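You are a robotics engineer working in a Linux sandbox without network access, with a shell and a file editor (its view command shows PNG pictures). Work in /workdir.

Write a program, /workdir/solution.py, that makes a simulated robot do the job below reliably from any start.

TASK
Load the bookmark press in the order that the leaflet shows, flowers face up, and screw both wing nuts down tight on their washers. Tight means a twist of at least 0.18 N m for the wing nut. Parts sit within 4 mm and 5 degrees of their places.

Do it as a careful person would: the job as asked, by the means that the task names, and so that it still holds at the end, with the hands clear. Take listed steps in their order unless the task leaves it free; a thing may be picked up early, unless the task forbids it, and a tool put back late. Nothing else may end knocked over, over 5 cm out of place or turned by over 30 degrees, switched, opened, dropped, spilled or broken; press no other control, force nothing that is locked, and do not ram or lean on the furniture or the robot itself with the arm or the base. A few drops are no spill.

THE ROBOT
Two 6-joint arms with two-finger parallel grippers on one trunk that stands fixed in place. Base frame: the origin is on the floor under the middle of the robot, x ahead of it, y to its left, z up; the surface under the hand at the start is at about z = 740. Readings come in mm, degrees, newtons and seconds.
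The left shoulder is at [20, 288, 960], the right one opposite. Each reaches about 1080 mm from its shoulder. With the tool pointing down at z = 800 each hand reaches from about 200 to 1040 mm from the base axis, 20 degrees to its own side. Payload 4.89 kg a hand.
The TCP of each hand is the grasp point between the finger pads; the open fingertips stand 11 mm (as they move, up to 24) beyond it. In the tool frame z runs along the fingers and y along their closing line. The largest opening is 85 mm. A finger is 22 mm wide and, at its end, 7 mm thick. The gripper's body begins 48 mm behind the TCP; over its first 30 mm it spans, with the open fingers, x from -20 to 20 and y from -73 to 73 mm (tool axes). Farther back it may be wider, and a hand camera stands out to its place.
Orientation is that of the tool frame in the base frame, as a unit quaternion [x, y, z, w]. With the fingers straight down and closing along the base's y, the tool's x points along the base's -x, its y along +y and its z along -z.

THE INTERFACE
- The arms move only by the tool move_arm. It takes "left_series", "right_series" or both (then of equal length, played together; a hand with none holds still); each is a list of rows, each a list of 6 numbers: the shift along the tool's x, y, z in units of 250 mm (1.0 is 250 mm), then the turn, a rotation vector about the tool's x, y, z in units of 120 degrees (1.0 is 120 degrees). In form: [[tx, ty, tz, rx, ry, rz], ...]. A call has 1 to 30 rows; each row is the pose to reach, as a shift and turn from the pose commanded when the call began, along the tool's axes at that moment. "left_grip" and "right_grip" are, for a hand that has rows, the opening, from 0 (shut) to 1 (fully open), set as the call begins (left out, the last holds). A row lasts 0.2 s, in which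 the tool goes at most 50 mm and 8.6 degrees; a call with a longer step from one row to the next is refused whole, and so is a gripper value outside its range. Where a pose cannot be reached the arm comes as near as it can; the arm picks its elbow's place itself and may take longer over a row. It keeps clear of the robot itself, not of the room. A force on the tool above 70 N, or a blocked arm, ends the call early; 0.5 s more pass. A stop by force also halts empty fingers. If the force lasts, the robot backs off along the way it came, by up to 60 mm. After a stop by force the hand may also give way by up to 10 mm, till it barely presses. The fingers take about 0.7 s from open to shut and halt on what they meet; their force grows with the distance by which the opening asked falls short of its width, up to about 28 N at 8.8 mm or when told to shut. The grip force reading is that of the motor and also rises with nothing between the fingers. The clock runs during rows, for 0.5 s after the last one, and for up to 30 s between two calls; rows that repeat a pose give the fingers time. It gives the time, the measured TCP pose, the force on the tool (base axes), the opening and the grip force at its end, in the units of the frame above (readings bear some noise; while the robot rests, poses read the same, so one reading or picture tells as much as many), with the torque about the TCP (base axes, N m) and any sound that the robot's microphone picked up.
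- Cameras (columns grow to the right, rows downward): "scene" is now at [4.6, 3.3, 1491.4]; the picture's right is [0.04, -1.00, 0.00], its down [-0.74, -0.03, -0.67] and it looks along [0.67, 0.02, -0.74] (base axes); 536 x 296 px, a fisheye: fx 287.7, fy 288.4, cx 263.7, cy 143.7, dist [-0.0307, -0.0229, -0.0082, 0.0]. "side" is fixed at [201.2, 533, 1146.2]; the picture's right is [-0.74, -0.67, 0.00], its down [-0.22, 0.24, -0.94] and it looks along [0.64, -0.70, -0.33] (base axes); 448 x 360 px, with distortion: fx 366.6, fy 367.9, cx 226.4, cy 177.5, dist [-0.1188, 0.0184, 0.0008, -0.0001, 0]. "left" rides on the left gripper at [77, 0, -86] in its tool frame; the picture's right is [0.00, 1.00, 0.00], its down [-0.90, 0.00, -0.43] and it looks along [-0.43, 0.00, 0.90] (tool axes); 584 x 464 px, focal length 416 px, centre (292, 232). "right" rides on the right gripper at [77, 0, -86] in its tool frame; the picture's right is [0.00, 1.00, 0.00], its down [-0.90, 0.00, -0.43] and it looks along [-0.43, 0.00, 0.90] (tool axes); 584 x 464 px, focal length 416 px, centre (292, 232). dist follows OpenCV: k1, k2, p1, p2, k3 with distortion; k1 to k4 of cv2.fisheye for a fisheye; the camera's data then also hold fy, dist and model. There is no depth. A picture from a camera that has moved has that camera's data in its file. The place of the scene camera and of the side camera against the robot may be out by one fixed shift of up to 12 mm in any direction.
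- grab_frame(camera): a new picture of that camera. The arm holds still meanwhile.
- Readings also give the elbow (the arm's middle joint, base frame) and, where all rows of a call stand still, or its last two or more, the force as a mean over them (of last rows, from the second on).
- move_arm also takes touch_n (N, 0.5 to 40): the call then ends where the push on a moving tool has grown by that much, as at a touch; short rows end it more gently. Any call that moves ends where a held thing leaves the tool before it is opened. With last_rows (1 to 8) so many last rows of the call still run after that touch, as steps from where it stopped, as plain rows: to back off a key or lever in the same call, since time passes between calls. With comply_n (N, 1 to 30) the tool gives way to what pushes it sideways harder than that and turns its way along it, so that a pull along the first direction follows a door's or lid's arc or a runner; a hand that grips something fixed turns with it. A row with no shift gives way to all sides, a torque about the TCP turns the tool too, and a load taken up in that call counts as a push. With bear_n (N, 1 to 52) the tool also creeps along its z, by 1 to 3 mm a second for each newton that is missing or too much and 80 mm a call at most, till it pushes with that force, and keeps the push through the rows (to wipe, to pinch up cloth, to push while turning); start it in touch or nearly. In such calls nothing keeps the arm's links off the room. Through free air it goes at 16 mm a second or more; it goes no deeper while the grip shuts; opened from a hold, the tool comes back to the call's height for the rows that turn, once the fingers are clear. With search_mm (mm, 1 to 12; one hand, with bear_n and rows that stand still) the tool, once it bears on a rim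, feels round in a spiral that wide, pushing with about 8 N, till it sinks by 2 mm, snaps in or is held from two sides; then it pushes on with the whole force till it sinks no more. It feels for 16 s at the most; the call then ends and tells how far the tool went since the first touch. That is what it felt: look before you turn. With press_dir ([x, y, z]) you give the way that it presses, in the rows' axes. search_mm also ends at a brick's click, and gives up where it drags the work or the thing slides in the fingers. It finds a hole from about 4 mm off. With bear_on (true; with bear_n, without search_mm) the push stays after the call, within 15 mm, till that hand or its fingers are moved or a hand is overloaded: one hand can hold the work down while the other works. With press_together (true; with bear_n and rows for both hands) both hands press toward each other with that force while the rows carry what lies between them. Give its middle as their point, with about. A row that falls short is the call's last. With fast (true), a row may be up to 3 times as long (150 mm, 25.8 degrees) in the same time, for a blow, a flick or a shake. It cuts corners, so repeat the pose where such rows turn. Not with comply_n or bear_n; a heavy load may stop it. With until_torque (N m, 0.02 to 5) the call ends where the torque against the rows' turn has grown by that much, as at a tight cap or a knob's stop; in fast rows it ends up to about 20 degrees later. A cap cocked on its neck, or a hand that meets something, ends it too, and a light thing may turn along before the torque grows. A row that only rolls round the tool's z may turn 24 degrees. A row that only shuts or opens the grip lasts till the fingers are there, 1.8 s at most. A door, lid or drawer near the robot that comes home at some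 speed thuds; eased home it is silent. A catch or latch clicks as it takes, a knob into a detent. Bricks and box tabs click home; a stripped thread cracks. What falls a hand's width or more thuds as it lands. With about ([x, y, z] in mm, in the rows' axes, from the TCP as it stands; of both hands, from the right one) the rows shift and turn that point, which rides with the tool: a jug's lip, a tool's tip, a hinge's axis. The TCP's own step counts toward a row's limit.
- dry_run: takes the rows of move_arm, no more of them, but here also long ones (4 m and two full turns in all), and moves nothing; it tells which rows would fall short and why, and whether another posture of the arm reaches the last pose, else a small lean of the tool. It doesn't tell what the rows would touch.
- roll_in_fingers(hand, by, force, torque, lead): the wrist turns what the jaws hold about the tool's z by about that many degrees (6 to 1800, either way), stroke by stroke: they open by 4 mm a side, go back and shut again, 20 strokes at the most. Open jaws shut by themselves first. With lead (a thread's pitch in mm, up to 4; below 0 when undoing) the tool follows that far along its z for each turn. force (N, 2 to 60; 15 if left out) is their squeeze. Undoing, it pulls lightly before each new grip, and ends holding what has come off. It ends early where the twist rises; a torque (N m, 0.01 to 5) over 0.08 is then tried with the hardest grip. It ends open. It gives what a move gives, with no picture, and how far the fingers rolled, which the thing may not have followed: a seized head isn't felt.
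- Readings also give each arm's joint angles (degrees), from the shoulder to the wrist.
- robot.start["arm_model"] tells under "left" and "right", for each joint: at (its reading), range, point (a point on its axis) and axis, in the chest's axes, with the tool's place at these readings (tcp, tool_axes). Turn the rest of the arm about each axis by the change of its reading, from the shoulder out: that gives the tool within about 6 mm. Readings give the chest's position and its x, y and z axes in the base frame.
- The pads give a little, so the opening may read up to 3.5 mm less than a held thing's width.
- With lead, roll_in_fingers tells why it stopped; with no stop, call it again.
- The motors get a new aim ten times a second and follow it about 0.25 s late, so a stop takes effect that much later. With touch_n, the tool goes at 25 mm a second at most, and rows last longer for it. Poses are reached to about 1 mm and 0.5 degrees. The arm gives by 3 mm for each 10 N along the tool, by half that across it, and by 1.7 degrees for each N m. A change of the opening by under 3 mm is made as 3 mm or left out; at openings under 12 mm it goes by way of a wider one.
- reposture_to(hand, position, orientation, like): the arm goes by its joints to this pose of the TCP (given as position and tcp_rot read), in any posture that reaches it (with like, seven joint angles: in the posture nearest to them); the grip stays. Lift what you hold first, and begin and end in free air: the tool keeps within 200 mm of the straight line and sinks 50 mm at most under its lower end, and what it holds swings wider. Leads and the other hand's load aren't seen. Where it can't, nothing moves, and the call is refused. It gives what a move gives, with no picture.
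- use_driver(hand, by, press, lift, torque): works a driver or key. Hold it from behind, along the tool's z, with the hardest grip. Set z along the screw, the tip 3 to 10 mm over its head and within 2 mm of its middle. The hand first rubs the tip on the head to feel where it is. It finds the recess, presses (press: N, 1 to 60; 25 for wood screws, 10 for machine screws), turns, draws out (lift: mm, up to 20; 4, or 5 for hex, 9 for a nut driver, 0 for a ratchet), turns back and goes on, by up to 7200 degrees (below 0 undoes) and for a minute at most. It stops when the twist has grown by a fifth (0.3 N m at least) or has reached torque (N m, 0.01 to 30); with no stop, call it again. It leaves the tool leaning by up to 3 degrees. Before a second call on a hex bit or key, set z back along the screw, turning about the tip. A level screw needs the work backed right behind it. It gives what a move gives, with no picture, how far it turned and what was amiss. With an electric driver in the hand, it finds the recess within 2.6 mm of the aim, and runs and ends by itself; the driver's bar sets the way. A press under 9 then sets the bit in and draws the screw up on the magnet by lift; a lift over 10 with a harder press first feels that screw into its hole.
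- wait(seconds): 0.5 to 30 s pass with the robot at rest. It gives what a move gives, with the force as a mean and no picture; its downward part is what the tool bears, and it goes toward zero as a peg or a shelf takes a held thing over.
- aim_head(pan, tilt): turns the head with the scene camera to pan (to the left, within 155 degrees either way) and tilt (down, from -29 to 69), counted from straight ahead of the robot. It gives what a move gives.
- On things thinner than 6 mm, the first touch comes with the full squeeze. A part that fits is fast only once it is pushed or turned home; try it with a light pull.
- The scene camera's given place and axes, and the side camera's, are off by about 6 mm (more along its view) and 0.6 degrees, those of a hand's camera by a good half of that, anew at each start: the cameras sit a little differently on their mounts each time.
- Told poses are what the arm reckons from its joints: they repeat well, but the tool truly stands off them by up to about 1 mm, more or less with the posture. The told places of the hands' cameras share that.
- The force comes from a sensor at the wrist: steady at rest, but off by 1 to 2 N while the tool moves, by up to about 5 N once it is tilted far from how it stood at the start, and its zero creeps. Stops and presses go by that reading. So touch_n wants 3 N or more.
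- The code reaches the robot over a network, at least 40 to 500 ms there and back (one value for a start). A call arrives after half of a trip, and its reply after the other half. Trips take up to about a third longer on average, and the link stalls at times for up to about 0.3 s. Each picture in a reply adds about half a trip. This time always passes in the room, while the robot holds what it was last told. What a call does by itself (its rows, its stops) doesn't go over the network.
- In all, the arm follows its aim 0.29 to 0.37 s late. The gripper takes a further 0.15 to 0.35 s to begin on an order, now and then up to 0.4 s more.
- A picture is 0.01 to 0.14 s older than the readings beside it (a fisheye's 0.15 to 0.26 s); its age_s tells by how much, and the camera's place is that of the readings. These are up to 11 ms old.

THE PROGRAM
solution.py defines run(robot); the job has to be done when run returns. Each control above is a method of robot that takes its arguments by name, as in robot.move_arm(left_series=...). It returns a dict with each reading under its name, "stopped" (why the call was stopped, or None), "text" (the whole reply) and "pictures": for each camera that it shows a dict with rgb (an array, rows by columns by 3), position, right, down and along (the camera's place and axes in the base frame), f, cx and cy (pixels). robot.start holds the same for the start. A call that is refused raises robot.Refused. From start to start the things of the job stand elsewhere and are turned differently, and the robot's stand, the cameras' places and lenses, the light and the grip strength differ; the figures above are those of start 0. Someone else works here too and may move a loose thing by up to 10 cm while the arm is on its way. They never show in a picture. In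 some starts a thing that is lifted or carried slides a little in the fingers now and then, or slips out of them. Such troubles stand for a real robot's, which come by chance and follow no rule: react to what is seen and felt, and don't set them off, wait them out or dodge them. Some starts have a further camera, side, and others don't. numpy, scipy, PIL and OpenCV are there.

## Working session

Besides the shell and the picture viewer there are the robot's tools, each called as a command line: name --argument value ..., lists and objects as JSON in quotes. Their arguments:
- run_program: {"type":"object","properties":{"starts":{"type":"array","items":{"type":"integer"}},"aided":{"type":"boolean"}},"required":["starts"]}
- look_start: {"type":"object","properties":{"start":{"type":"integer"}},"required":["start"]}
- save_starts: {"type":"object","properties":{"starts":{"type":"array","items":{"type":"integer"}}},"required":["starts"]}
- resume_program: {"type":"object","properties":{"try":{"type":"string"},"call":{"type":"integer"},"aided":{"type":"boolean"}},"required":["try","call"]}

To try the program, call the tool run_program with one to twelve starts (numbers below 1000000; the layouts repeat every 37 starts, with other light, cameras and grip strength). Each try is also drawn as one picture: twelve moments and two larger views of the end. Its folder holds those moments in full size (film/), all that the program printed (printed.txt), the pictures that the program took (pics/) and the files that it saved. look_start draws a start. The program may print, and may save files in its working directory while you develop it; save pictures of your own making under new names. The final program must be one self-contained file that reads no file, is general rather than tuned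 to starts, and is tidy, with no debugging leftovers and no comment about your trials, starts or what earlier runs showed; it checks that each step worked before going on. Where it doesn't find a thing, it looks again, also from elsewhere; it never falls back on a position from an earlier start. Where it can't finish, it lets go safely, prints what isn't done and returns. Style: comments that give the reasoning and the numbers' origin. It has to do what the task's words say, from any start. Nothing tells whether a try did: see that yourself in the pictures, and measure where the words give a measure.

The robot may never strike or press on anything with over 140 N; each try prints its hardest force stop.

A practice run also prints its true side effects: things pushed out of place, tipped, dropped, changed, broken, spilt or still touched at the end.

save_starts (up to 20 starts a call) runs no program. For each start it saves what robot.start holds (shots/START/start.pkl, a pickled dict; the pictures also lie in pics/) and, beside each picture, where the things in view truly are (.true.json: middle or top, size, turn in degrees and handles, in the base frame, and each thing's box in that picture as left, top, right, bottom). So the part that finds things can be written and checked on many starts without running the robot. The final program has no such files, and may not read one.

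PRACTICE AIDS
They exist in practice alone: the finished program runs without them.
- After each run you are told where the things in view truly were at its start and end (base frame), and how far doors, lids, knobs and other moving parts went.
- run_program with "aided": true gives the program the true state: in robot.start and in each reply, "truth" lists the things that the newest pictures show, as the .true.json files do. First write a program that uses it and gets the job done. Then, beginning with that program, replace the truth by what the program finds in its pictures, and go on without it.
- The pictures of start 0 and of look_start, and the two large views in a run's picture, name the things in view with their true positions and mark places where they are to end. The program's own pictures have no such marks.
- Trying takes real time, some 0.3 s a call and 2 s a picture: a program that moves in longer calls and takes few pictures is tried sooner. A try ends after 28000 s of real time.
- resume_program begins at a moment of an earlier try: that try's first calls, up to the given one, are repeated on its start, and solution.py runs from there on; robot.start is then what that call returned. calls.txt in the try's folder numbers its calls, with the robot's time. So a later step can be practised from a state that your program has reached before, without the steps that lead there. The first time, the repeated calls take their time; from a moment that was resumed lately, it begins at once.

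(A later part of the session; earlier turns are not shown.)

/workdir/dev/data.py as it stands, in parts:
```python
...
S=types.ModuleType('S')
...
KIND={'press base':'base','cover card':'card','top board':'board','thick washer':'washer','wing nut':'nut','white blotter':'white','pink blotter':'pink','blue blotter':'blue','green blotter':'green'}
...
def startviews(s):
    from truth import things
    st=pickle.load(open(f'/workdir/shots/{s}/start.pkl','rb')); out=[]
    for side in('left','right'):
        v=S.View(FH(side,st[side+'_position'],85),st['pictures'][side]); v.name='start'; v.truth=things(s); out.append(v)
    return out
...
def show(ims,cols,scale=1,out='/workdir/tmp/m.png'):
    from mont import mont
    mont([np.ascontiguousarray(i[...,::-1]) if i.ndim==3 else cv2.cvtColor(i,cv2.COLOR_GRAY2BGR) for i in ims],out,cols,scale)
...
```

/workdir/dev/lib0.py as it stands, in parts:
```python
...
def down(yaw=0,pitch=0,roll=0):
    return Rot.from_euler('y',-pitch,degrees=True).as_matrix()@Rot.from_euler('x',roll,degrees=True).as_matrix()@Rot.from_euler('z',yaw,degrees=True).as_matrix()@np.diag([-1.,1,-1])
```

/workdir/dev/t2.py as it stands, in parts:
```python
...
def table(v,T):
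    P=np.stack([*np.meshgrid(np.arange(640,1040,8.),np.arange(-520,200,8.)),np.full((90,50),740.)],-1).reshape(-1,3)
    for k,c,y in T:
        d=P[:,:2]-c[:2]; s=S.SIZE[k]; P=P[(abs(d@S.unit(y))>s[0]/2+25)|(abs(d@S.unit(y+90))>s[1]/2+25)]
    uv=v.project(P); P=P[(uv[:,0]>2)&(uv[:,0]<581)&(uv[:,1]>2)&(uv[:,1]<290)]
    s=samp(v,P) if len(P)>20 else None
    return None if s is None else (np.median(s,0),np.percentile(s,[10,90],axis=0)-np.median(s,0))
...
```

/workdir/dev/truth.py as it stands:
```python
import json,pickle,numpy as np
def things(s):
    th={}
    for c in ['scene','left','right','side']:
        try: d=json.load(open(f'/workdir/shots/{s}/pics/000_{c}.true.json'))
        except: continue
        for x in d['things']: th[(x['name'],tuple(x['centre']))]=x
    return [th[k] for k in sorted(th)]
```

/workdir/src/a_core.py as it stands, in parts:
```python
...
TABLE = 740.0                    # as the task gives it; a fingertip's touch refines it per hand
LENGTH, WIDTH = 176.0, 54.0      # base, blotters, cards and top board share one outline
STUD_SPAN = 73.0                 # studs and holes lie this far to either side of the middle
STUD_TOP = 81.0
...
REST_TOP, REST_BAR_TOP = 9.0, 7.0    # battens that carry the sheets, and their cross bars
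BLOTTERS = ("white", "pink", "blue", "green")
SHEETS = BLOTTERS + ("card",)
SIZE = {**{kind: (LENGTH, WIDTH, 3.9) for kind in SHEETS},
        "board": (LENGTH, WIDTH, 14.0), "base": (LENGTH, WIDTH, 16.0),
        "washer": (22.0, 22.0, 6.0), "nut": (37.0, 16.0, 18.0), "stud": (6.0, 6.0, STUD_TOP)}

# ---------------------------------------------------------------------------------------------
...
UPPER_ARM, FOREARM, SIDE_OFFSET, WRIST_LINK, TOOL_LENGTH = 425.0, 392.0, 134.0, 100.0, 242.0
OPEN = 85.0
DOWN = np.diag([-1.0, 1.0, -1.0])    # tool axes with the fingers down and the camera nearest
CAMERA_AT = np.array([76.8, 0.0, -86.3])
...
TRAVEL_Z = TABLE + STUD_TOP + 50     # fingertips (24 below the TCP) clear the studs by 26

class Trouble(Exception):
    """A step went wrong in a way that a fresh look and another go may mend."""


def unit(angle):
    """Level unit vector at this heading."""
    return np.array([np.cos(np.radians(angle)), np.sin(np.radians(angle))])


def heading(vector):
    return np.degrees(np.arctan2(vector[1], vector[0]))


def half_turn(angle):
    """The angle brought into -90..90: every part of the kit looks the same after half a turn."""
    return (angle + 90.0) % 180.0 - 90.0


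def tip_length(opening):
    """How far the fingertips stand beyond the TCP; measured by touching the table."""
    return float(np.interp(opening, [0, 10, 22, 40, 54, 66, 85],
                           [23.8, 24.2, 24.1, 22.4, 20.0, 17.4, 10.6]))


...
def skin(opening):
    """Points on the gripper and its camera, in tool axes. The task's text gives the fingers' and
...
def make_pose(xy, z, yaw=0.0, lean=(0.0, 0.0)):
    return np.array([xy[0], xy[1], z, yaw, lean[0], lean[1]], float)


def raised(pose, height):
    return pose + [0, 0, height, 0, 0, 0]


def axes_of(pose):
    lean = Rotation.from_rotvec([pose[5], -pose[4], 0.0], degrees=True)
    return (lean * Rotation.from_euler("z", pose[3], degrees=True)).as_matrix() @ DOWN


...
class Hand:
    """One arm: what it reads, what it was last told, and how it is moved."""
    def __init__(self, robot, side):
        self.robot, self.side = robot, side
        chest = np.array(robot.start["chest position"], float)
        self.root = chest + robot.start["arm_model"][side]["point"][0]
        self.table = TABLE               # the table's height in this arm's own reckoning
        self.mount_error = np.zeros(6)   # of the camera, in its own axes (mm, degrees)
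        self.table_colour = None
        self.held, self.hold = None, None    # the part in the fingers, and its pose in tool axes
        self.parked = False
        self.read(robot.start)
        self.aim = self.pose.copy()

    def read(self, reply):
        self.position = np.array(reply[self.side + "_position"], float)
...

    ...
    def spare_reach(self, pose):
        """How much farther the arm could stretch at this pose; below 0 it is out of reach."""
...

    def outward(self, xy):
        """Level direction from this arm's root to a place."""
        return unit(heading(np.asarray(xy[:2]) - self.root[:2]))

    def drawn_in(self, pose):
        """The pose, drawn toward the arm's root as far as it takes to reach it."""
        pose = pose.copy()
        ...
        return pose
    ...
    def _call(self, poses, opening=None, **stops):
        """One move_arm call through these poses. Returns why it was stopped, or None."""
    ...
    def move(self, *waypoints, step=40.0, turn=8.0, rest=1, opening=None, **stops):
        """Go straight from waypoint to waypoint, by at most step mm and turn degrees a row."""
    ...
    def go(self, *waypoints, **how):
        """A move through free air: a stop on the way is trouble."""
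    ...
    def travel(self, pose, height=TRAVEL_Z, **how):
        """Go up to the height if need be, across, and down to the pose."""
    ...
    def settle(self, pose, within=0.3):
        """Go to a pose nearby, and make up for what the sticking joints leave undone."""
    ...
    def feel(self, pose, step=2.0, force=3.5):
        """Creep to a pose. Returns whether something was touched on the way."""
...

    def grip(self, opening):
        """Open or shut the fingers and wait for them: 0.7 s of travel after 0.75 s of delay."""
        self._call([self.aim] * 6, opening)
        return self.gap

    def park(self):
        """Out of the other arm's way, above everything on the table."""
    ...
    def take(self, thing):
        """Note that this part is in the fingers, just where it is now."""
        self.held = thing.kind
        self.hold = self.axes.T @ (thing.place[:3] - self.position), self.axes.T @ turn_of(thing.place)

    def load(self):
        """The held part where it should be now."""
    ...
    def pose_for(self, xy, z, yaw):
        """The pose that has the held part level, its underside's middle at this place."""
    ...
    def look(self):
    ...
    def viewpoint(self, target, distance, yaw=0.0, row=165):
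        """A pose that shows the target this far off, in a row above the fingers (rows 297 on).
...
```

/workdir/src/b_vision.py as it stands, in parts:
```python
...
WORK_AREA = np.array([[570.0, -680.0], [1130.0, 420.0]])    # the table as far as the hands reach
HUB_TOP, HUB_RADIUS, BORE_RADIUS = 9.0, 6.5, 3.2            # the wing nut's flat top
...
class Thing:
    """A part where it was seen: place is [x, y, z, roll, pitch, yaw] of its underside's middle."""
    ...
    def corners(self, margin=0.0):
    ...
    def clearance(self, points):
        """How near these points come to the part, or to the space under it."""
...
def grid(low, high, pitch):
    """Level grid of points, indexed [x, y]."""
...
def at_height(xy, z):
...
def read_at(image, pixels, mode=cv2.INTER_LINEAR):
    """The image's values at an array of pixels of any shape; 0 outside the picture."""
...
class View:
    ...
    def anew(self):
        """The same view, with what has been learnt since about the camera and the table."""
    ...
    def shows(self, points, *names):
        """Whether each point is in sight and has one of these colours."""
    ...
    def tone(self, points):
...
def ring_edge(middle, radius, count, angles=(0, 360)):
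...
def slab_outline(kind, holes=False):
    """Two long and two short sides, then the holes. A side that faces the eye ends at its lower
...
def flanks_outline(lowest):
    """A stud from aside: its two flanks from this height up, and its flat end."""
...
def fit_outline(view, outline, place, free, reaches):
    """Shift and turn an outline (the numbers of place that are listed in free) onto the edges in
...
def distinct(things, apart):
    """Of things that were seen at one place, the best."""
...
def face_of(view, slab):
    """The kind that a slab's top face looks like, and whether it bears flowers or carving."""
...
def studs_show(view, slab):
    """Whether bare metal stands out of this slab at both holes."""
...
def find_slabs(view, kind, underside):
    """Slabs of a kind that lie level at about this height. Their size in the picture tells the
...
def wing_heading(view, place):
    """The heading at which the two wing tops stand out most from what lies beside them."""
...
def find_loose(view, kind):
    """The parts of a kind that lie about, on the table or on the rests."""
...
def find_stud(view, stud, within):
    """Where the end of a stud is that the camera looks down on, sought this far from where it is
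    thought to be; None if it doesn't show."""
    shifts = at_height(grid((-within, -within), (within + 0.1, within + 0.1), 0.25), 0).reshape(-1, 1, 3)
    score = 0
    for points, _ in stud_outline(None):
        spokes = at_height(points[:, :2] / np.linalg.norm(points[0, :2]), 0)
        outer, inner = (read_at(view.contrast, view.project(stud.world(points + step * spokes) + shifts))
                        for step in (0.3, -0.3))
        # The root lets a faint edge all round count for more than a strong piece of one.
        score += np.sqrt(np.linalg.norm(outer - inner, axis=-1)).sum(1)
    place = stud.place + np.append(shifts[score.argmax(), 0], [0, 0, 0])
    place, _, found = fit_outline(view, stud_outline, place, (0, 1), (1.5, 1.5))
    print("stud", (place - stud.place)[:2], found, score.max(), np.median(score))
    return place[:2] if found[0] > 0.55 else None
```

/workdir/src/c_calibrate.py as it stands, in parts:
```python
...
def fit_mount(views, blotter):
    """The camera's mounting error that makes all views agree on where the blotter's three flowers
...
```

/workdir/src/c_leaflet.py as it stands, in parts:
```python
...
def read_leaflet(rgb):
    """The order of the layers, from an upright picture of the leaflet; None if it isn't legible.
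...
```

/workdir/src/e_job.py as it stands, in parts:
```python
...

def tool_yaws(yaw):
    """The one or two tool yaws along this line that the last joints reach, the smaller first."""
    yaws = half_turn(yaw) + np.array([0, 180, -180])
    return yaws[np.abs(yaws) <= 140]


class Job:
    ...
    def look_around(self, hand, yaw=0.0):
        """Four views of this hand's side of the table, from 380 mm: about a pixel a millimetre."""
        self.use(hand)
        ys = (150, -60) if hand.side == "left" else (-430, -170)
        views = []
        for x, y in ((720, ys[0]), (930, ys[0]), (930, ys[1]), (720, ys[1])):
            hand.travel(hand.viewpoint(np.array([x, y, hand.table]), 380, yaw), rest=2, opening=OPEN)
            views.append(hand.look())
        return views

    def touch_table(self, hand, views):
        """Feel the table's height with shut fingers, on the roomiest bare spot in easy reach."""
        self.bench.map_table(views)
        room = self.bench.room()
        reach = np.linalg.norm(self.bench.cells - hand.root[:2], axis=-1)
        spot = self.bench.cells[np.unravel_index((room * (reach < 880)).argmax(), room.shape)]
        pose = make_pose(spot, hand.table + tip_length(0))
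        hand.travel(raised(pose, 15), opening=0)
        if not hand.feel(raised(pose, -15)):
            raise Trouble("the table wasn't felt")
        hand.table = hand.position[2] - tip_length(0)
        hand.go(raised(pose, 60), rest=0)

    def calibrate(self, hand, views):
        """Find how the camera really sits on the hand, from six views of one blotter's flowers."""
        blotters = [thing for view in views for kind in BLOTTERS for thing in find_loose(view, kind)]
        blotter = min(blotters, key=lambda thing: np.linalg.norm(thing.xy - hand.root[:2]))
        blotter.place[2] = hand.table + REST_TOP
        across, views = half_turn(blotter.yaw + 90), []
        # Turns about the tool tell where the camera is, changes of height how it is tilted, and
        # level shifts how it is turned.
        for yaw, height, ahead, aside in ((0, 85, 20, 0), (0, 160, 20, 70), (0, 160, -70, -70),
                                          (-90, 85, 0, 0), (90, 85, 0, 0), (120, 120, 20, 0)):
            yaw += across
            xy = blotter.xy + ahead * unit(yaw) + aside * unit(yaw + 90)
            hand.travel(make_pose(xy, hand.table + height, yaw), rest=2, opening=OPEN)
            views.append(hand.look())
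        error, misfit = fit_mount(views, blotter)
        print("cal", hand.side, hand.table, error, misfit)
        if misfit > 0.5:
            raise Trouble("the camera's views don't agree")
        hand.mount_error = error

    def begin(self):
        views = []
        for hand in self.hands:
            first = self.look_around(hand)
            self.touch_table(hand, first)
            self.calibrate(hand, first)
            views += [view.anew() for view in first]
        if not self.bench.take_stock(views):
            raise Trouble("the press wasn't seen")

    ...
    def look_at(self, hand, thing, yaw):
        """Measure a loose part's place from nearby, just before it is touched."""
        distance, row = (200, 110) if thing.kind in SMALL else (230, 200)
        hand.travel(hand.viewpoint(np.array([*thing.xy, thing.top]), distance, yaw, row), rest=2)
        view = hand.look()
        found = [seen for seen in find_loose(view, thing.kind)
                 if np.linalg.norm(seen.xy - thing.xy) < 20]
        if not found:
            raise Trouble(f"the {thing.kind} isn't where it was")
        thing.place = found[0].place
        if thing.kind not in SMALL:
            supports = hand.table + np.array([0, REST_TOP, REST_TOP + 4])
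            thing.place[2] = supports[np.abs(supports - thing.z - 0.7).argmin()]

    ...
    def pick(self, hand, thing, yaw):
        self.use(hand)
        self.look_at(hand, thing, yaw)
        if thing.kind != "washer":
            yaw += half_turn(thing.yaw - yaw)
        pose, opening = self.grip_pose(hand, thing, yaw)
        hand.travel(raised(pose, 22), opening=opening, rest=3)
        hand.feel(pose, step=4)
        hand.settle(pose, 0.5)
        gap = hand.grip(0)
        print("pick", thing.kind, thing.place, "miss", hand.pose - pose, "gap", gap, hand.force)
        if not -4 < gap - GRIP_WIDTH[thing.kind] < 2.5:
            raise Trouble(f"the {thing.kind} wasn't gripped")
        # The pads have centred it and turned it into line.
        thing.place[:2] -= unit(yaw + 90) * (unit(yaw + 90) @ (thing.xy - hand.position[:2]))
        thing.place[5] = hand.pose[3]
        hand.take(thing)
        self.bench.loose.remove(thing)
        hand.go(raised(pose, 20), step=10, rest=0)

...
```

```bash
cd /workdir && python - <<'P'
s=open('src/a_core.py').read()
s=s.replace('''SHEETS = BLOTTERS + ("card",)
''','''SHEETS = BLOTTERS + ("card",)
SMALL = ("washer", "nut")
''')
s=s.replace('''"washer": (22.0, 22.0, 6.0), "nut": (37.0, 16.0, 18.0), "stud": (6.0, 6.0, STUD_TOP)}
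''','''"washer": (22.0, 22.0, 6.0), "nut": (37.0, 16.0, 18.0), "stud": (6.0, 6.0, STUD_TOP),
        "rest": (108.0, 85.0, REST_TOP)}    # the stretch of a rest that belongs to one sheet
GRIP_WIDTH = {**{kind: WIDTH for kind in SIZE}, "washer": 22.0, "nut": 15.5}    # a nut by its hub
''')
s=s.replace('''        self.held, self.hold = None, None    # the part in the fingers, and its pose in tool axes
        self.parked = False
        self.read(robot.start)
        self.aim = self.pose.copy()
''','''        self.calibrated = False
        self.held, self.hold = None, None    # the part in the fingers, and its pose in tool axes
        self.parked = False
        self.read(robot.start)
        self.aim = self.pose.copy()
        # How far from its root the upright tool reaches at any working height.
        self.span = self.drawn_in(make_pose(self.root[:2] + [950, 0], TRAVEL_Z))[0] - self.root[0]
''')
s=s.replace('''    def outward(self, xy):''','''    def reaches(self, pose):
        return self.spare_reach(raised(pose, 25)) >= 0

    def distance(self, xy):
        return np.linalg.norm(np.asarray(xy)[..., :2] - self.root[:2], axis=-1)

    def outward(self, xy):''')
s=s.replace('''    def grip(self, opening):
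        """Open or shut the fingers and wait for them: 0.7 s of travel after 0.75 s of delay."""
        self._call([self.aim] * 6, opening)
        return self.gap
''','''    def grip(self, opening, at=None):
        """Open or shut the fingers and wait for them: 0.7 s of travel after 0.75 s of delay."""
        self._call([self.aim if at is None else at] * 6, opening)
        return self.gap

    def roll(self, angle, step, **stops):
        """Turn about the tool's own axis, clockwise from above. Returns whether it was stopped."""
        shares = np.linspace(0, 1, int(np.ceil(abs(angle) / step)) + 1)[1:]
        poses = [self.aim - [0, 0, 0, angle * share, 0, 0] for share in shares]
        return self._call(poses + poses[-1:], **stops) is not None
''')
s=s.replace('''        """Note that this part is in the fingers, just where it is now."""
        self.held = thing.kind
''','''        """Note that this part is in the fingers, just where it is now."""
        self.held = thing.kind
''')
open('src/a_core.py','w').write(s)

s=open('src/b_vision.py').read()
s=s.replace('''    print("stud", (place - stud.place)[:2], found, score.max(), np.median(score))
''','''    debug("stud", (place - stud.place)[:2], found)
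''')
s+='''

def refit(view, thing, free, within):
    """The part as the view shows it, sought this far from where it should be; None if its edges
    don't show there. Only the numbers of its place that are listed in free may change."""
    outline = {"washer": washer_outline, "nut": nut_outline}.get(thing.kind)
    per_mm = view.focal / np.linalg.norm(thing.place[:3] - view.position)
    for reach in (1.5, within):
        place, seen, found = fit_outline(
            view, outline or slab_outline(thing.kind, thing.kind != "base"), thing.place, free,
            (reach * per_mm, reach * per_mm / 2.5 + 1, 3, 2))
        in_sight = seen > 0.25
        debug("refit", thing.kind, reach, place - thing.place, seen, found)
        if in_sight.any() and found[in_sight].mean() > 0.6 and found[in_sight].min() > 0.3:
            return Thing(thing.kind, place)
    return None
'''
open('src/b_vision.py','w').write(s)
P
cat > src/d_bench.py <<'E'


# ---------------------------------------------------------------------------------------------
# What is known of the table
# ---------------------------------------------------------------------------------------------
class Press(Thing):
    """The base, with what has been put on it so far. Its two ends are called 1 and -1."""

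    def __init__(self):
        super().__init__("base", np.zeros(6))
        self.layers = ["base"]
        self.fittings = {1: [], -1: []}    # "washer", "nut" and at last "tight", for either stud

    top = property(lambda self: self.z + sum(SIZE[kind][2] for kind in self.layers))

    def stud(self, end):
        return Thing("stud", [*(self.xy + end * STUD_SPAN * unit(self.yaw)), self.z, 0, 0, 0])

    def near_end(self, hand):
        return min((1, -1), key=lambda end: hand.distance(self.stud(end).xy))

    def inward(self, end):
        """The tool's yaw that has the camera over this end's stud and the TCP over the middle."""
        return heading(-end * unit(self.yaw))

    def seen_at(self, xy, yaw, table):
        """Take over a sighting, so that the two ends keep their names."""
        self.place = np.array([*xy, table, 0, 0, self.yaw + half_turn(yaw - self.yaw)])

    def find_in(self, view, layers):
        """The last of these layers, if the view shows it with the studs through it."""
        *lower, kind = layers
        underside = view.table + sum(SIZE[layer][2] for layer in lower)
        return next((slab for slab in find_slabs(view, kind, underside)
                     if abs(slab.z - underside) < 10 and studs_show(view, slab)), None)

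    def shows_on(self, view, end):
        """What a view from above shows on the stud at this end."""
        seat = [*self.stud(end).xy, self.top + SIZE["washer"][2]]
        brass = view.tone(ring_edge(seat, 9.5, 36)[0])[:, 2]
        nut = np.array([*seat, 0, 0, 0]) + [0, 0, 3, 0, 0, 0]
        metal = view.shows(ring_edge(nut[:3] + [0, 0, HUB_TOP], 5, 36)[0], "nut", "white", "dark")
        debug("on stud", np.percentile(brass, [25, 50, 75]), metal.mean(), wing_heading(view, nut))
        return ["washer"] * bool(np.median(brass) < -0.5) + ["nut"] * bool(metal.mean() > 0.5)


class Bench:
    """The loose parts, the press, the rests, and where nothing else takes up the table."""
    PITCH = 3.0

    def __init__(self):
        self.loose, self.rests, self.press = [], [], Press()
        self.cells = grid(*WORK_AREA, self.PITCH)
        self.free = np.zeros(self.cells.shape[:2], bool)

    def map_table(self, views, movable=()):
        free = np.any([view.shows(at_height(self.cells, view.table), "table", "shade")
                       for view in views], 0)
        for thing in movable:
            # In the views a part's top and its shadow lie beside its outline.
            free |= thing.distance(self.cells) < 10 + 0.4 * (thing.top - thing.z)
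        # The floor can have the table's colour, but the table's wooden rim parts the two.
        patches = ndimage.label(ndimage.binary_opening(free, iterations=2))[0]
        self.free = patches == np.bincount(patches[patches > 0]).argmax()

    def take_stock(self, views):
        """Find everything anew. Returns whether the press was seen."""
        press = self.press
        # After a mishap the last layer may not have stayed on.
        for layers in [press.layers] + [press.layers[:-1]] * (len(press.layers) > 1):
            tops = [top for view in views if (top := press.find_in(view, layers))]
            if tops:
                top = max(tops, key=lambda top: top.quality)
                press.layers = layers
                press.seen_at(top.xy, top.yaw, views[0].table)
                break
        else:
            return False
        self.loose = []
        for kind in SHEETS + ("board",) + SMALL:
            things = [thing for view in views for thing in find_loose(view, kind)]
            self.loose += [thing for thing in distinct(things, 12 if kind in SMALL else 45)
                           if press.distance(thing.xy) > 6]
        if not self.rests:
            self.rests = [Thing("rest", [*sheet.xy, press.z, 0, 0, sheet.yaw])
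                          for sheet in self.all(*SHEETS)]
        self.map_table(views, self.loose + [press])
        return True

    def all(self, *kinds):
        return [thing for thing in self.loose if thing.kind in kinds]

    def room(self, things):
        """For each cell, how far off the nearest of these things is, or anything not of the kit."""
        free = self.free.copy()
        for thing in list(things) + self.rests:
            free &= thing.distance(self.cells) > 0
        return ndimage.distance_transform_edt(np.pad(free, 1))[1:-1, 1:-1] * self.PITCH

    def at_cells(self, values, xy):
        return read_at(values.astype(np.float32), ((xy - WORK_AREA[0]) / self.PITCH)[..., ::-1])

    def in_the_way(self, pose, opening, of, margin=3.0):
        """What the gripper would come nearer than this to, at a pose for the part named."""
        things = self.loose + (self.rests if of.kind in SMALL else [])
        if of is not self.press:
            things = things + [self.press, self.press.stud(1), self.press.stud(-1)]
        points = pose[:3] + skin(opening) @ axes_of(pose).T
        return [thing for thing in things if thing is not of and thing.distance(pose[:2]) < 200
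                and thing.clearance(points) < margin]
E
cat > src/e_plan.py <<'E'


# ---------------------------------------------------------------------------------------------
# Planning grips and places
# ---------------------------------------------------------------------------------------------
def tool_yaws(yaw):
    """The one or two tool yaws along this line that the last joint reaches, the smaller first."""
    yaws = half_turn(yaw) + np.array([0, 180, -180])
    return yaws[np.abs(yaws) <= 140]


def edge_pose(xy, z, yaw, lean, gap):
    """The pose, leant away from the camera's side, that has the fingertips' lowest edge here."""
    pose = make_pose(xy, z, yaw, lean * unit(yaw))
    pose[:3] -= axes_of(pose) @ [FINGER_WIDTH / 2, 0, tip_length(gap)]
    return pose


def on_rest(hand, thing):
    return abs(thing.z - hand.table - REST_TOP) < 2


class Grip:
    """A way to take a part by its middle. A rough grip only serves to bring a small part to a
    better place: it may lean, and it leaves it to the pads to turn a nut's wings into line."""

    def __init__(self, hand, thing, yaw, lean=0.0, rough=False):
        self.hand, self.thing, self.yaw, self.lean, self.rough = hand, thing, yaw, lean, rough
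        self.widest = SIZE[thing.kind][0] if rough else GRIP_WIDTH[thing.kind]
        self.opening = round(self.widest + 12)

    def pose(self):
        hand, thing, yaw = self.hand, self.thing, self.yaw
        if not self.rough and thing.kind != "washer":
            yaw += half_turn(thing.yaw - yaw)
        # The fingertips go as low as they can on the thin parts, but stay off what these lie on.
        tips = {"washer": 1.2, "nut": 1.2, "board": 4.0, "base": 7.0}.get(thing.kind, 0.8)
        if on_rest(hand, thing):
            tips = REST_BAR_TOP + 0.5 - REST_TOP
        short = np.interp(self.lean, [0, 15], [FINGER_WIDTH / 2, 5])
        return edge_pose(thing.xy - short * unit(yaw), thing.z + tips, yaw, self.lean,
                         GRIP_WIDTH[thing.kind])


def find_grip(bench, thing, hands, rough=False):
    """The plainest grip that is in reach and has room, or None."""
    grips = []
    for hand in sorted(hands, key=lambda hand: hand.distance(thing.xy)):
        if rough or thing.kind == "washer":
            yaws = heading(hand.outward(thing.xy)) + np.array(sorted(range(-90, 91, 15), key=abs))
        else:
            yaws = tool_yaws(thing.yaw)
        grips += [Grip(hand, thing, yaw, lean, rough) for yaw in yaws
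                  for lean in (range(0, 33, 4) if rough else [0])]
    grips = [grip for grip in grips if grip.hand.reaches(grip.pose())]
    for margin in (10, 3):
        for grip in sorted(grips, key=lambda grip: grip.lean):
            if not bench.in_the_way(grip.pose(), grip.opening, thing, margin):
                return grip
    return None


def raked(slab, hands):
    """The hand that needs the shortest stroke to draw a slab broadside into its reach, and the
    places that the slab passes, 10 mm apart."""
    toward = -unit(half_turn(slab.yaw + 90))
    for stroke in range(0, 201, 10):
        for hand in hands:
            if hand.distance(slab.xy + stroke * toward) < hand.span:
                return hand, [Thing(slab.kind, slab.place + [*(way * toward), 0, 0, 0, 0])
                              for way in range(0, stroke + 1, 10)]
    raise Trouble(f"the {slab.kind} can't be drawn into reach")


def footprint(xy, yaw):
    """Points all over a slab's outline, for an array of places."""
    local = grid((-LENGTH / 2, -WIDTH / 2), (LENGTH, WIDTH), 1)[:177:16, :55:27].reshape(-1, 2)
    return np.asarray(xy)[..., None, :] + local @ np.array([unit(yaw), unit(yaw + 90)])


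def well_sited(press, hands):
    """Whether both hands can load the press, and each can work its own stud from its own side."""
    return (all(hand.distance(press.xy) < hand.span for hand in hands)
            and abs(half_turn(press.yaw - 90)) < 30)


def choose_site(bench, hands):
    """A place for the press where it is well sited and leaves room to draw the top board into
    reach, and the small parts that have to give way to it; as few of these as can be."""
    press = bench.press
    fixed = [thing for thing in bench.loose if thing.kind not in SMALL]
    room = bench.room(fixed)
    spots = bench.cells[::2, ::2].reshape(-1, 2)
    spots = spots[np.all([hand.distance(spots) < hand.span - 8 for hand in hands], 0)]
    boards = [raked(board, hands)[1][-1] for board in bench.all("board")]
    best = None
    for yaw in range(70, 111, 10):
        points = footprint(spots, yaw)
        spare = bench.at_cells(room, points).min(-1)
        for board in boards:
            spare = np.minimum(spare, board.distance(points).min(-1) - 35)
        cost = (np.linalg.norm(spots - press.xy, axis=1) / 200 + abs(yaw - 90) / 50
                + np.maximum(25 - spare, 0) / 6 + 100 * (spare < 8))
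        for thing in bench.all(*SMALL):
            cost += thing.distance(points).min(-1) < BERTH[thing.kind]
        if best is None or cost.min() < best[0]:
            best = cost.min(), Thing("base", [*spots[cost.argmin()], press.z, 0, 0, yaw])
    if best[0] >= 100:
        raise Trouble("there is no room for the press within both hands' reach")
    site = best[1]
    return site, [thing for thing in bench.all(*SMALL)
                  if thing.distance(footprint(site.xy, site.yaw)).min() < BERTH[thing.kind]]


def choose_spot(bench, grip, hands, keep_off):
    """Where to put a small part down: in both hands' reach, with room all round, near by."""
    thing = grip.thing
    room = bench.room([other for other in bench.loose if other is not thing])
    # The press is tall, so it wants a wider berth than the flat things.
    for other in [bench.press, *keep_off]:
        room = np.minimum(room, other.distance(bench.cells) - 25)
    score = np.minimum(room, 36) - np.linalg.norm(bench.cells - thing.xy, axis=-1) / 50
    score[np.any([hand.distance(bench.cells) > hand.span - 10 for hand in hands], 0)] = -np.inf
    for index in np.argsort(-score, axis=None)[:600:3]:
        spot = bench.cells.reshape(-1, 2)[index]
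        pose = grip.pose() + [*(spot - thing.xy), 0, 0, 0, 0]
        if room.flat[index] > 14 and not bench.in_the_way(pose, grip.opening, thing, 6):
            return spot
    raise Trouble(f"there is no room to put the {thing.kind} down")
E
python - <<'P'
s=open('/workdir/src/a_core.py').read()
s=s.replace('''OPEN = 85.0
''','''OPEN, FINGER_WIDTH = 85.0, 22.0
''')
s=s.replace('''

class Trouble(''','''

def debug(*what):
    print(*what)


class Trouble(''')
open('/workdir/src/a_core.py','w').write(s)
s=open('/workdir/src/e_plan.py').read()
s=s.replace('''def tool_yaws(yaw):''','''# What a small part needs between itself and the press to be gripped. A nut's wings dictate how the
# gripper stands, so its wide side may face the press.
BERTH = {"washer": 16.0, "nut": 38.0}


def tool_yaws(yaw):''',1)
open('/workdir/src/e_plan.py','w').write(s)
P
rm src/e_job.py
cat > src/f_job.py <<'E'


# ---------------------------------------------------------------------------------------------
# The job
# ---------------------------------------------------------------------------------------------
TWIST = 0.35       # N m: twice what the task asks, as the wrist's reading scatters by 0.03
WING_ROOM = 46     # an opening that clears a nut's wings however they stand


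class Job:
    def __init__(self, robot):
        self.hands = [Hand(robot, "left"), Hand(robot, "right")]
        self.bench = Bench()
        self.press = self.bench.press
        self.order = None        # the layers as the leaflet shows them
        self.surveyed = False
        self.origin = None       # where the part in hand was taken from

    def other(self, hand):
        return self.hands[hand is self.hands[0]]

    def use(self, hand):
        self.other(hand).park()
        return hand

    # -- getting to know the table ----------------------------------------------------------------
    def look_around(self, hand, yaw):
        """Four views of this hand's side of the table, from 380 mm: about a pixel a millimetre."""
        self.use(hand)
        ys = (150, -60) if hand.side == "left" else (-430, -170)
        views = []
        for x, y in ((720, ys[0]), (930, ys[0]), (930, ys[1]), (720, ys[1])):
            hand.travel(hand.viewpoint(np.array([x, y, hand.table]), 380, yaw), rest=2, opening=OPEN)
            views.append(hand.look())
        return views

    def touch_table(self, hand, views):
        """Feel the table's height with shut fingers, on the roomiest bare spot in easy reach."""
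        bench = Bench()
        bench.map_table(views)
        room = bench.room([]) * (hand.distance(bench.cells) < hand.span - 25)
        pose = make_pose(bench.cells.reshape(-1, 2)[room.argmax()], TABLE + tip_length(0))
        hand.travel(raised(pose, 25), opening=0)
        touched = hand.feel(raised(pose, -15))
        if not touched or abs(hand.position[2] - pose[2]) > 4:
            raise Trouble("the table wasn't felt where it should be")
        hand.table = hand.position[2] - tip_length(0)
        hand.go(raised(pose, 60), rest=0)

    def calibrate(self, hand, views):
        """Find how the camera really sits on the hand, from six views of one blotter's flowers."""
        blotters = [thing for view in views for kind in BLOTTERS for thing in find_loose(view, kind)]
        if not blotters:
            raise Trouble("no blotter was seen")
        blotter = min(blotters, key=lambda thing: hand.distance(thing.xy))
        settle_height(hand, blotter)
        across, views = half_turn(blotter.yaw + 90), []
        # Turns about the tool tell where the camera is, changes of height how it is tilted, and
        # level shifts how it is turned.
        for yaw, height, ahead, aside in ((0, 85, 20, 0), (0, 160, 20, 70), (0, 160, -70, -70),
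                                          (-90, 85, 0, 0), (90, 85, 0, 0), (120, 120, 20, 0)):
            yaw += across
            xy = blotter.xy + ahead * unit(yaw) + aside * unit(yaw + 90)
            hand.travel(make_pose(xy, hand.table + height, yaw), rest=2, opening=OPEN)
            views.append(hand.look())
        error, misfit = fit_mount(views, blotter)
        debug("cal", hand.side, hand.table, error, misfit)
        if misfit > 0.5:
            raise Trouble("the camera's views don't agree")
        hand.mount_error, hand.calibrated = error, True

    def missing(self):
        """The kinds of which fewer lie about than are still to go on."""
        press = self.press
        wanted = [kind for kind in BLOTTERS + ("card",) * 4 + ("board",) + SMALL * 2]
        for kind in press.layers + press.fittings[1] + press.fittings[-1]:
            if kind in wanted:
                wanted.remove(kind)
        return {kind for kind in wanted if len(self.bench.all(kind)) < wanted.count(kind)}

    def survey(self):
        """Find the press and all loose parts; from other sides too, if any don't show."""
        views = []
        for yaw in (0, 70, -70):
            for hand in self.hands:
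                new = self.look_around(hand, yaw)
                if not hand.calibrated:
                    self.touch_table(hand, new)
                    self.calibrate(hand, [view.anew() for view in new])
                views += [view.anew() for view in new]
            self.surveyed = self.bench.take_stock(views)
            debug("stock", self.press.place, self.press.layers[-1], [(t.kind, *t.xy.astype(int).tolist()) for t in self.bench.loose])
            if self.surveyed and not self.missing():
                return
        if not self.surveyed:
            raise Trouble("the press wasn't seen")

    def study_leaflet(self):
        """The leaflet stands behind the kit, at some 1130 mm. The hand that is leant toward it has
        its camera below the fingers, so the picture is upside down."""
        hand = self.use(self.hands[1])
        middle = np.mean([thing.xy[1] for thing in self.bench.rests + [self.press]])
        for x, aside in itertools.product((790, 750), (0, -60, 60, -120, 120)):
            hand.travel(make_pose((x, middle + aside), TABLE + 260, 0, (54, 0)), rest=2, opening=OPEN)
            self.order = read_leaflet(hand.look().rgb[::-1, ::-1])
            if self.order:
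                print("The leaflet's order:", ", ".join(self.order))
                hand.park()
                return
        hand.park()
        raise Trouble("the leaflet couldn't be read")

    # -- close looks ------------------------------------------------------------------------------
    def look_at(self, hand, thing, yaw):
        """Measure a part's place from nearby, just before it is touched."""
        self.use(hand)
        if thing is self.press:
            return self.look_at_press(hand, self.press.near_end(hand))
        distance, row = (200, 110) if thing.kind in SMALL else (230, 200)
        pose = hand.viewpoint(np.array([*thing.xy, thing.top]), distance, yaw, row)
        hand.travel(raised(pose, max(0, TRAVEL_Z - pose[2])), rest=2, opening=OPEN)
        found = [seen for seen in find_loose(hand.look(), thing.kind)
                 if np.linalg.norm(seen.xy - thing.xy) < 15]
        if not found:
            raise Trouble(f"the {thing.kind} isn't where it was")
        thing.place = found[0].place
        settle_height(hand, thing)

    def look_at_press(self, hand, end):
        """Check the top layer, and measure the studs from straight above the one at this end: the
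        layers have 1.2 mm of play on them, which is all that the next one has to spare."""
        press, yaw = self.press, self.press.inward(end)
        self.use(hand).travel(make_pose(press.xy - 8 * unit(yaw), TRAVEL_Z + 10, yaw), rest=2,
                              opening=None if hand.held else OPEN)
        view = hand.look()
        underside = hand.table + press.top - press.z - SIZE[press.layers[-1]][2]
        tops = [top for top in find_slabs(view, press.layers[-1], underside)
                if np.linalg.norm(top.xy - press.xy) < 15]
        debug("top", press.layers[-1], [(top.place - press.place, top.z - underside) for top in tops])
        if not tops or abs(tops[0].z - underside) > 5:
            raise Trouble(f"the press doesn't show where it was, with the {press.layers[-1]} on top")
        top = refit(view, Thing(tops[0].kind, [*tops[0].xy, underside, 0, 0, tops[0].yaw]), (0, 1, 5), 5)
        press.seen_at((top or tops[0]).xy, (top or tops[0]).yaw, hand.table)
        near = find_stud(view, press.stud(end), 2.5)
        if near is not None:
            press.place[:2] += near - press.stud(end).xy
        if near is not None and not hand.held and not press.fittings[-end]:
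            far, seen, found = fit_outline(view, flanks_outline(press.top - press.z + 6),
                                           press.stud(-end).place, (0, 1), (6, 3, 2))
            debug("far", far - press.stud(-end).place, seen, found)
            if found[:2].min() > 0.5:
                yaw = heading(far[:2] - near)
                press.seen_at(near + STUD_SPAN * unit(yaw), yaw, hand.table)
        return view

    # -- taking and putting down ------------------------------------------------------------------
    def pick(self, grip):
        hand, thing = grip.hand, grip.thing
        self.look_at(hand, thing, grip.yaw if not grip.rough else heading(hand.outward(thing.xy)))
        if thing.kind in BLOTTERS + ("board",) and not thing.adorned:
            raise Trouble(f"the {thing.kind} doesn't lie face up")
        pose = grip.pose()
        hand.travel(raised(pose, 24), opening=grip.opening, rest=3)
        seen = refit(hand.look(), thing, (0, 1), 3)
        if seen is None or np.linalg.norm(seen.xy - thing.xy) > 3.5:
            raise Trouble(f"the {thing.kind} has been moved")
        if hand.feel(pose, step=4):
            if hand.position[2] > pose[2] + 1.5:
                raise Trouble(f"the fingers met something beside the {thing.kind}")
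            pose[2] = hand.position[2] + 0.5
        hand.settle(pose, 0.5)
        gap = hand.grip(0)
        debug("pick", hand.side, thing.kind, thing.place, "miss", hand.pose - pose, "gap", gap)
        if not GRIP_WIDTH[thing.kind] - 4 < gap < grip.widest + 2.5:
            raise Trouble(f"the {thing.kind} wasn't gripped")
        # The pads have centred it and turned it into line.
        across = unit(pose[3] + 90)
        thing.place[:2] -= across * (across @ (thing.xy - hand.position[:2]))
        thing.place[5] += half_turn(hand.pose[3] - thing.yaw)
        hand.take(thing)
        self.origin = Thing(thing.kind, thing.place)
        if thing is not self.press:
            self.bench.loose.remove(thing)
        hand.go(raised(pose, 24), step=10, rest=0)

    def check_hold(self, hand, view):
        """Measure how the part lies in the fingers. Returns how far that differs from before."""
        before = hand.load()
        thing = refit(view, before, {"washer": (0, 1), "nut": (0, 1, 5)}.get(hand.held, (0, 1, 2, 4, 5)), 7)
        if thing is None:
            raise Trouble(f"the {hand.held} doesn't sit in the fingers as it should")
        hand.take(thing)
        return np.linalg.norm(thing.corners() - before.corners(), axis=1).max()

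    def release(self, hand, opening):
        hand.grip(opening)
        hand.held = None
        hand.go(raised(hand.aim, 24), step=10, rest=0)

    def put_down(self, hand, xy, z, yaw):
        pose = hand.pose_for(xy, z + 0.3, yaw)
        hand.travel(raised(pose, 24))
        hand.feel(pose, step=3)
        thing = hand.load()
        self.release(hand, hand.gap + 12)
        if thing.kind == "base":
            self.press.place = np.array([*thing.xy, z, 0, 0, thing.yaw])
        else:
            self.bench.loose.append(Thing(thing.kind, [*thing.xy, z, 0, 0, thing.yaw]))

    # -- bringing things within reach -------------------------------------------------------------
    def shift(self, thing, keep_off=()):
        """Take a small part to where either hand can grip it plainly."""
        grip = (find_grip(self.bench, thing, self.hands)
                or find_grip(self.bench, thing, self.hands, rough=True))
        if grip is None:
            raise Trouble(f"no hand can get at the {thing.kind}")
        spot = choose_spot(self.bench, grip, self.hands, keep_off)
        self.pick(grip)
        self.put_down(grip.hand, spot, thing.z, thing.yaw)

    def plain_grip(self, slab, hands):
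        """A grip of a slab, after any small parts have been taken from under the fingers."""
        grip = find_grip(self.bench, slab, hands)
        if grip is None:
            hand = min(hands, key=lambda hand: hand.distance(slab.xy))
            grip = Grip(hand, slab, tool_yaws(slab.yaw)[0])
            for thing in self.bench.in_the_way(grip.pose(), grip.opening, slab):
                if thing.kind in SMALL:
                    self.shift(thing, [slab])
        return grip

    def site_press(self):
        site, in_the_way = choose_site(self.bench, self.hands)
        debug("site", site.place, [(t.kind, t.xy) for t in in_the_way])
        for thing in in_the_way:
            self.shift(thing, [site])
        hand = min(self.hands, key=lambda hand: hand.distance(self.press.xy))
        self.pick(self.plain_grip(self.press, [hand]))
        turn = min(tool_yaws(site.yaw) - hand.aim[3], key=abs)
        self.put_down(hand, site.xy, hand.table, self.press.yaw + turn)

    def rake(self, slab):
        """Draw a slab nearer with two fingertips behind its far edge. A leant tool reaches 100 mm
        farther than an upright one, but couldn't grip so thin an edge."""
        hand, way = raked(slab, self.hands)
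        for thing in self.bench.all(*SMALL):
            if min(place.distance(thing.xy) for place in way) < SIZE[thing.kind][0] / 2 + 12:
                self.shift(thing, way)
        self.look_at(hand, slab, half_turn(slab.yaw + 90))
        hand, way = raked(slab, [hand])
        yaw, opening = half_turn(slab.yaw + 90), 40    # so open, the fingers pass between the battens
        tips = max(slab.z + (-0.7 if on_rest(hand, slab) else 1.0), slab.top - 9)

        def behind(place, gap):
            for lean in range(0, 37, 2):
                # The fingers' leaning flank meets the slab's upper edge before their tips do.
                beyond = WIDTH / 2 + gap + (slab.top - tips) * np.tan(np.radians(lean))
                pose = edge_pose(place.xy + beyond * unit(yaw), tips, yaw, lean, opening)
                if hand.reaches(pose):
                    return pose
            raise Trouble(f"the {slab.kind} is out of reach")

        start, stroke = behind(slab, 7), [behind(place, 0) for place in way]
        debug("rake", hand.side, slab.kind, slab.place, start, stroke[-1], [t.kind for p in stroke for t in self.bench.in_the_way(p, opening, slab)])
        hand.travel(raised(start, 24), opening=opening, rest=3)
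        if hand.feel(start, step=3):
            raise Trouble(f"the fingers met something behind the {slab.kind}")
        hand.go(*stroke, step=5, touch_n=10)
        hand.go(hand.aim + [*(5 * unit(yaw)), 0, 0, 0, 0], raised(hand.aim, 24) + [*(5 * unit(yaw)), 0, 0, 0, 0], step=10, rest=0)
        slab.place = way[-1].place

    # -- loading ----------------------------------------------------------------------------------
    def load_layer(self, kind):
        press = self.press
        slabs = self.bench.all(kind)
        if not slabs:
            raise Trouble(f"no {kind} is to be seen")
        # Of the cards, the one that is easiest to reach.
        hand, slab = min(itertools.product(self.hands, slabs), key=lambda pair: pair[0].distance(pair[1].xy))
        if hand.distance(slab.xy) > hand.span + 6:
            return self.rake(slab)
        grip = self.plain_grip(slab, [hand])
        end = press.near_end(hand)
        grip.yaw = min(tool_yaws(slab.yaw), key=lambda yaw: abs(yaw - press.inward(end)))
        self.look_at_press(hand, end)
        self.pick(grip)
        self.thread_slab(hand, end)
        # A sheet is let go of a little high, as the fingertips stand out below it.
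        self.lower(hand, press.top + (3.5 if kind in SHEETS else 0.3))
        self.release(hand, WIDTH + 14)
        press.layers.append(kind)

    def thread_slab(self, hand, end):
        """Bring the holes over the studs, the nearer of which shows through its hole, and start
        the slab on them."""
        press, stud = self.press, self.press.stud(end)
        yaw = hand.load().yaw + press.inward(end) - hand.aim[3]
        yaw = press.yaw + 180 * round((yaw - press.yaw) / 180)
        for _ in range(5):
            pose = hand.pose_for(press.xy, stud.top + 5, yaw)
            hand.travel(pose, height=pose[2] + 15 * (hand.aim[2] < stud.top - 20))
            hand.settle(pose)
            view = hand.look()
            if self.check_hold(hand, view) > 1.5:
                continue
            seen = find_stud(view, stud, 2)
            if seen is None or np.linalg.norm(seen - stud.xy) > 1.0:
                raise Trouble("the stud doesn't show through the hole")
            pose = hand.pose_for(press.xy + seen - stud.xy, stud.top + 5, yaw)
            hand.settle(pose)
            touched = hand.feel(raised(pose, -13))
            # A slab that has come down on a stud's end tilts in the fingers before it is felt.
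            slid = self.check_hold(hand, hand.look())
            debug("in", touched, slid, hand.force)
            if slid < 2.0 and hand.load().z < stud.top - 4:
                return
        raise Trouble(f"the {hand.held} wouldn't go on the studs")

    def lower(self, hand, z):
        """Slide the held part down the studs. Its rubbing on them may be taken for a touch."""
        pose = raised(hand.aim, z - hand.load().z)
        for _ in range(3):
            if not hand.feel(pose, step=5) or hand.position[2] < pose[2] + 2:
                break
        debug("lower", hand.pose - pose, hand.force)

    def fit(self, kind):
        """Put a washer or a nut on one of the studs that wait for it."""
        press, things = self.press, self.bench.all(kind)
        if not things:
            raise Trouble(f"no {kind} is to be seen")
        ends = [end for end, parts in press.fittings.items() if len(parts) == SMALL.index(kind)]
        ways = [(grip, end) for hand, end, thing in itertools.product(self.hands, ends, things)
                if hand.distance(press.stud(end).xy) < hand.span
                and (grip := find_grip(self.bench, thing, [hand]))]
        if not ways:
            return self.shift(things[0])
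        grip, end = min(ways, key=lambda way: way[0].hand.distance(way[0].thing.xy)
                        + way[0].hand.distance(press.stud(way[1]).xy))
        hand = grip.hand
        self.pick(grip)
        self.start_on_stud(hand, end)
        if kind == "washer":
            self.lower(hand, press.top + 1)
            self.release(hand, GRIP_WIDTH[kind] + 12)
        else:
            # The thread takes within a turn, if the nut is pushed lightly meanwhile.
            hand.roll(220, 8, bear_n=6)
            self.release(hand, WING_ROOM)
        press.fittings[end].append(kind)

    def start_on_stud(self, hand, end):
        press = self.press
        for _ in range(3):
            view = self.look_at_press(hand, end)
            self.check_hold(hand, view)
            if press.shows_on(view, end) != press.fittings[end]:
                press.fittings[end] = press.shows_on(view, end)
                raise Trouble("the stud doesn't carry what it should")
            stud, turn = press.stud(end), 110 - hand.aim[3] if hand.held == "nut" else 0
            pose = hand.pose_for(stud.xy, stud.top + 3, hand.load().yaw + turn)
            hand.travel(pose)
            hand.settle(pose, 0.25)
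            touched = hand.feel(raised(pose, -10.5), step=1.5)
            debug("start", touched, hand.load().z - stud.top, hand.force)
            if hand.load().z < stud.top - 4:
                return
        raise Trouble(f"the {hand.held} wouldn't go on the stud")

    # -- tightening -------------------------------------------------------------------------------
    def hold_press(self, hand, end):
        """Clamp this end of the press, which would spin at a third of the twist. The hand leans out
        to leave the other one room, and its body stays above a nut at this end."""
        press, away = self.press, end * unit(self.press.yaw)
        pose = make_pose(press.xy + 70 * away, hand.table + 33, press.inward(end), -25 * away)
        pose[:3] -= tip_length(WIDTH) * axes_of(pose)[:, 2]
        hand.travel(raised(pose, 70), opening=80)
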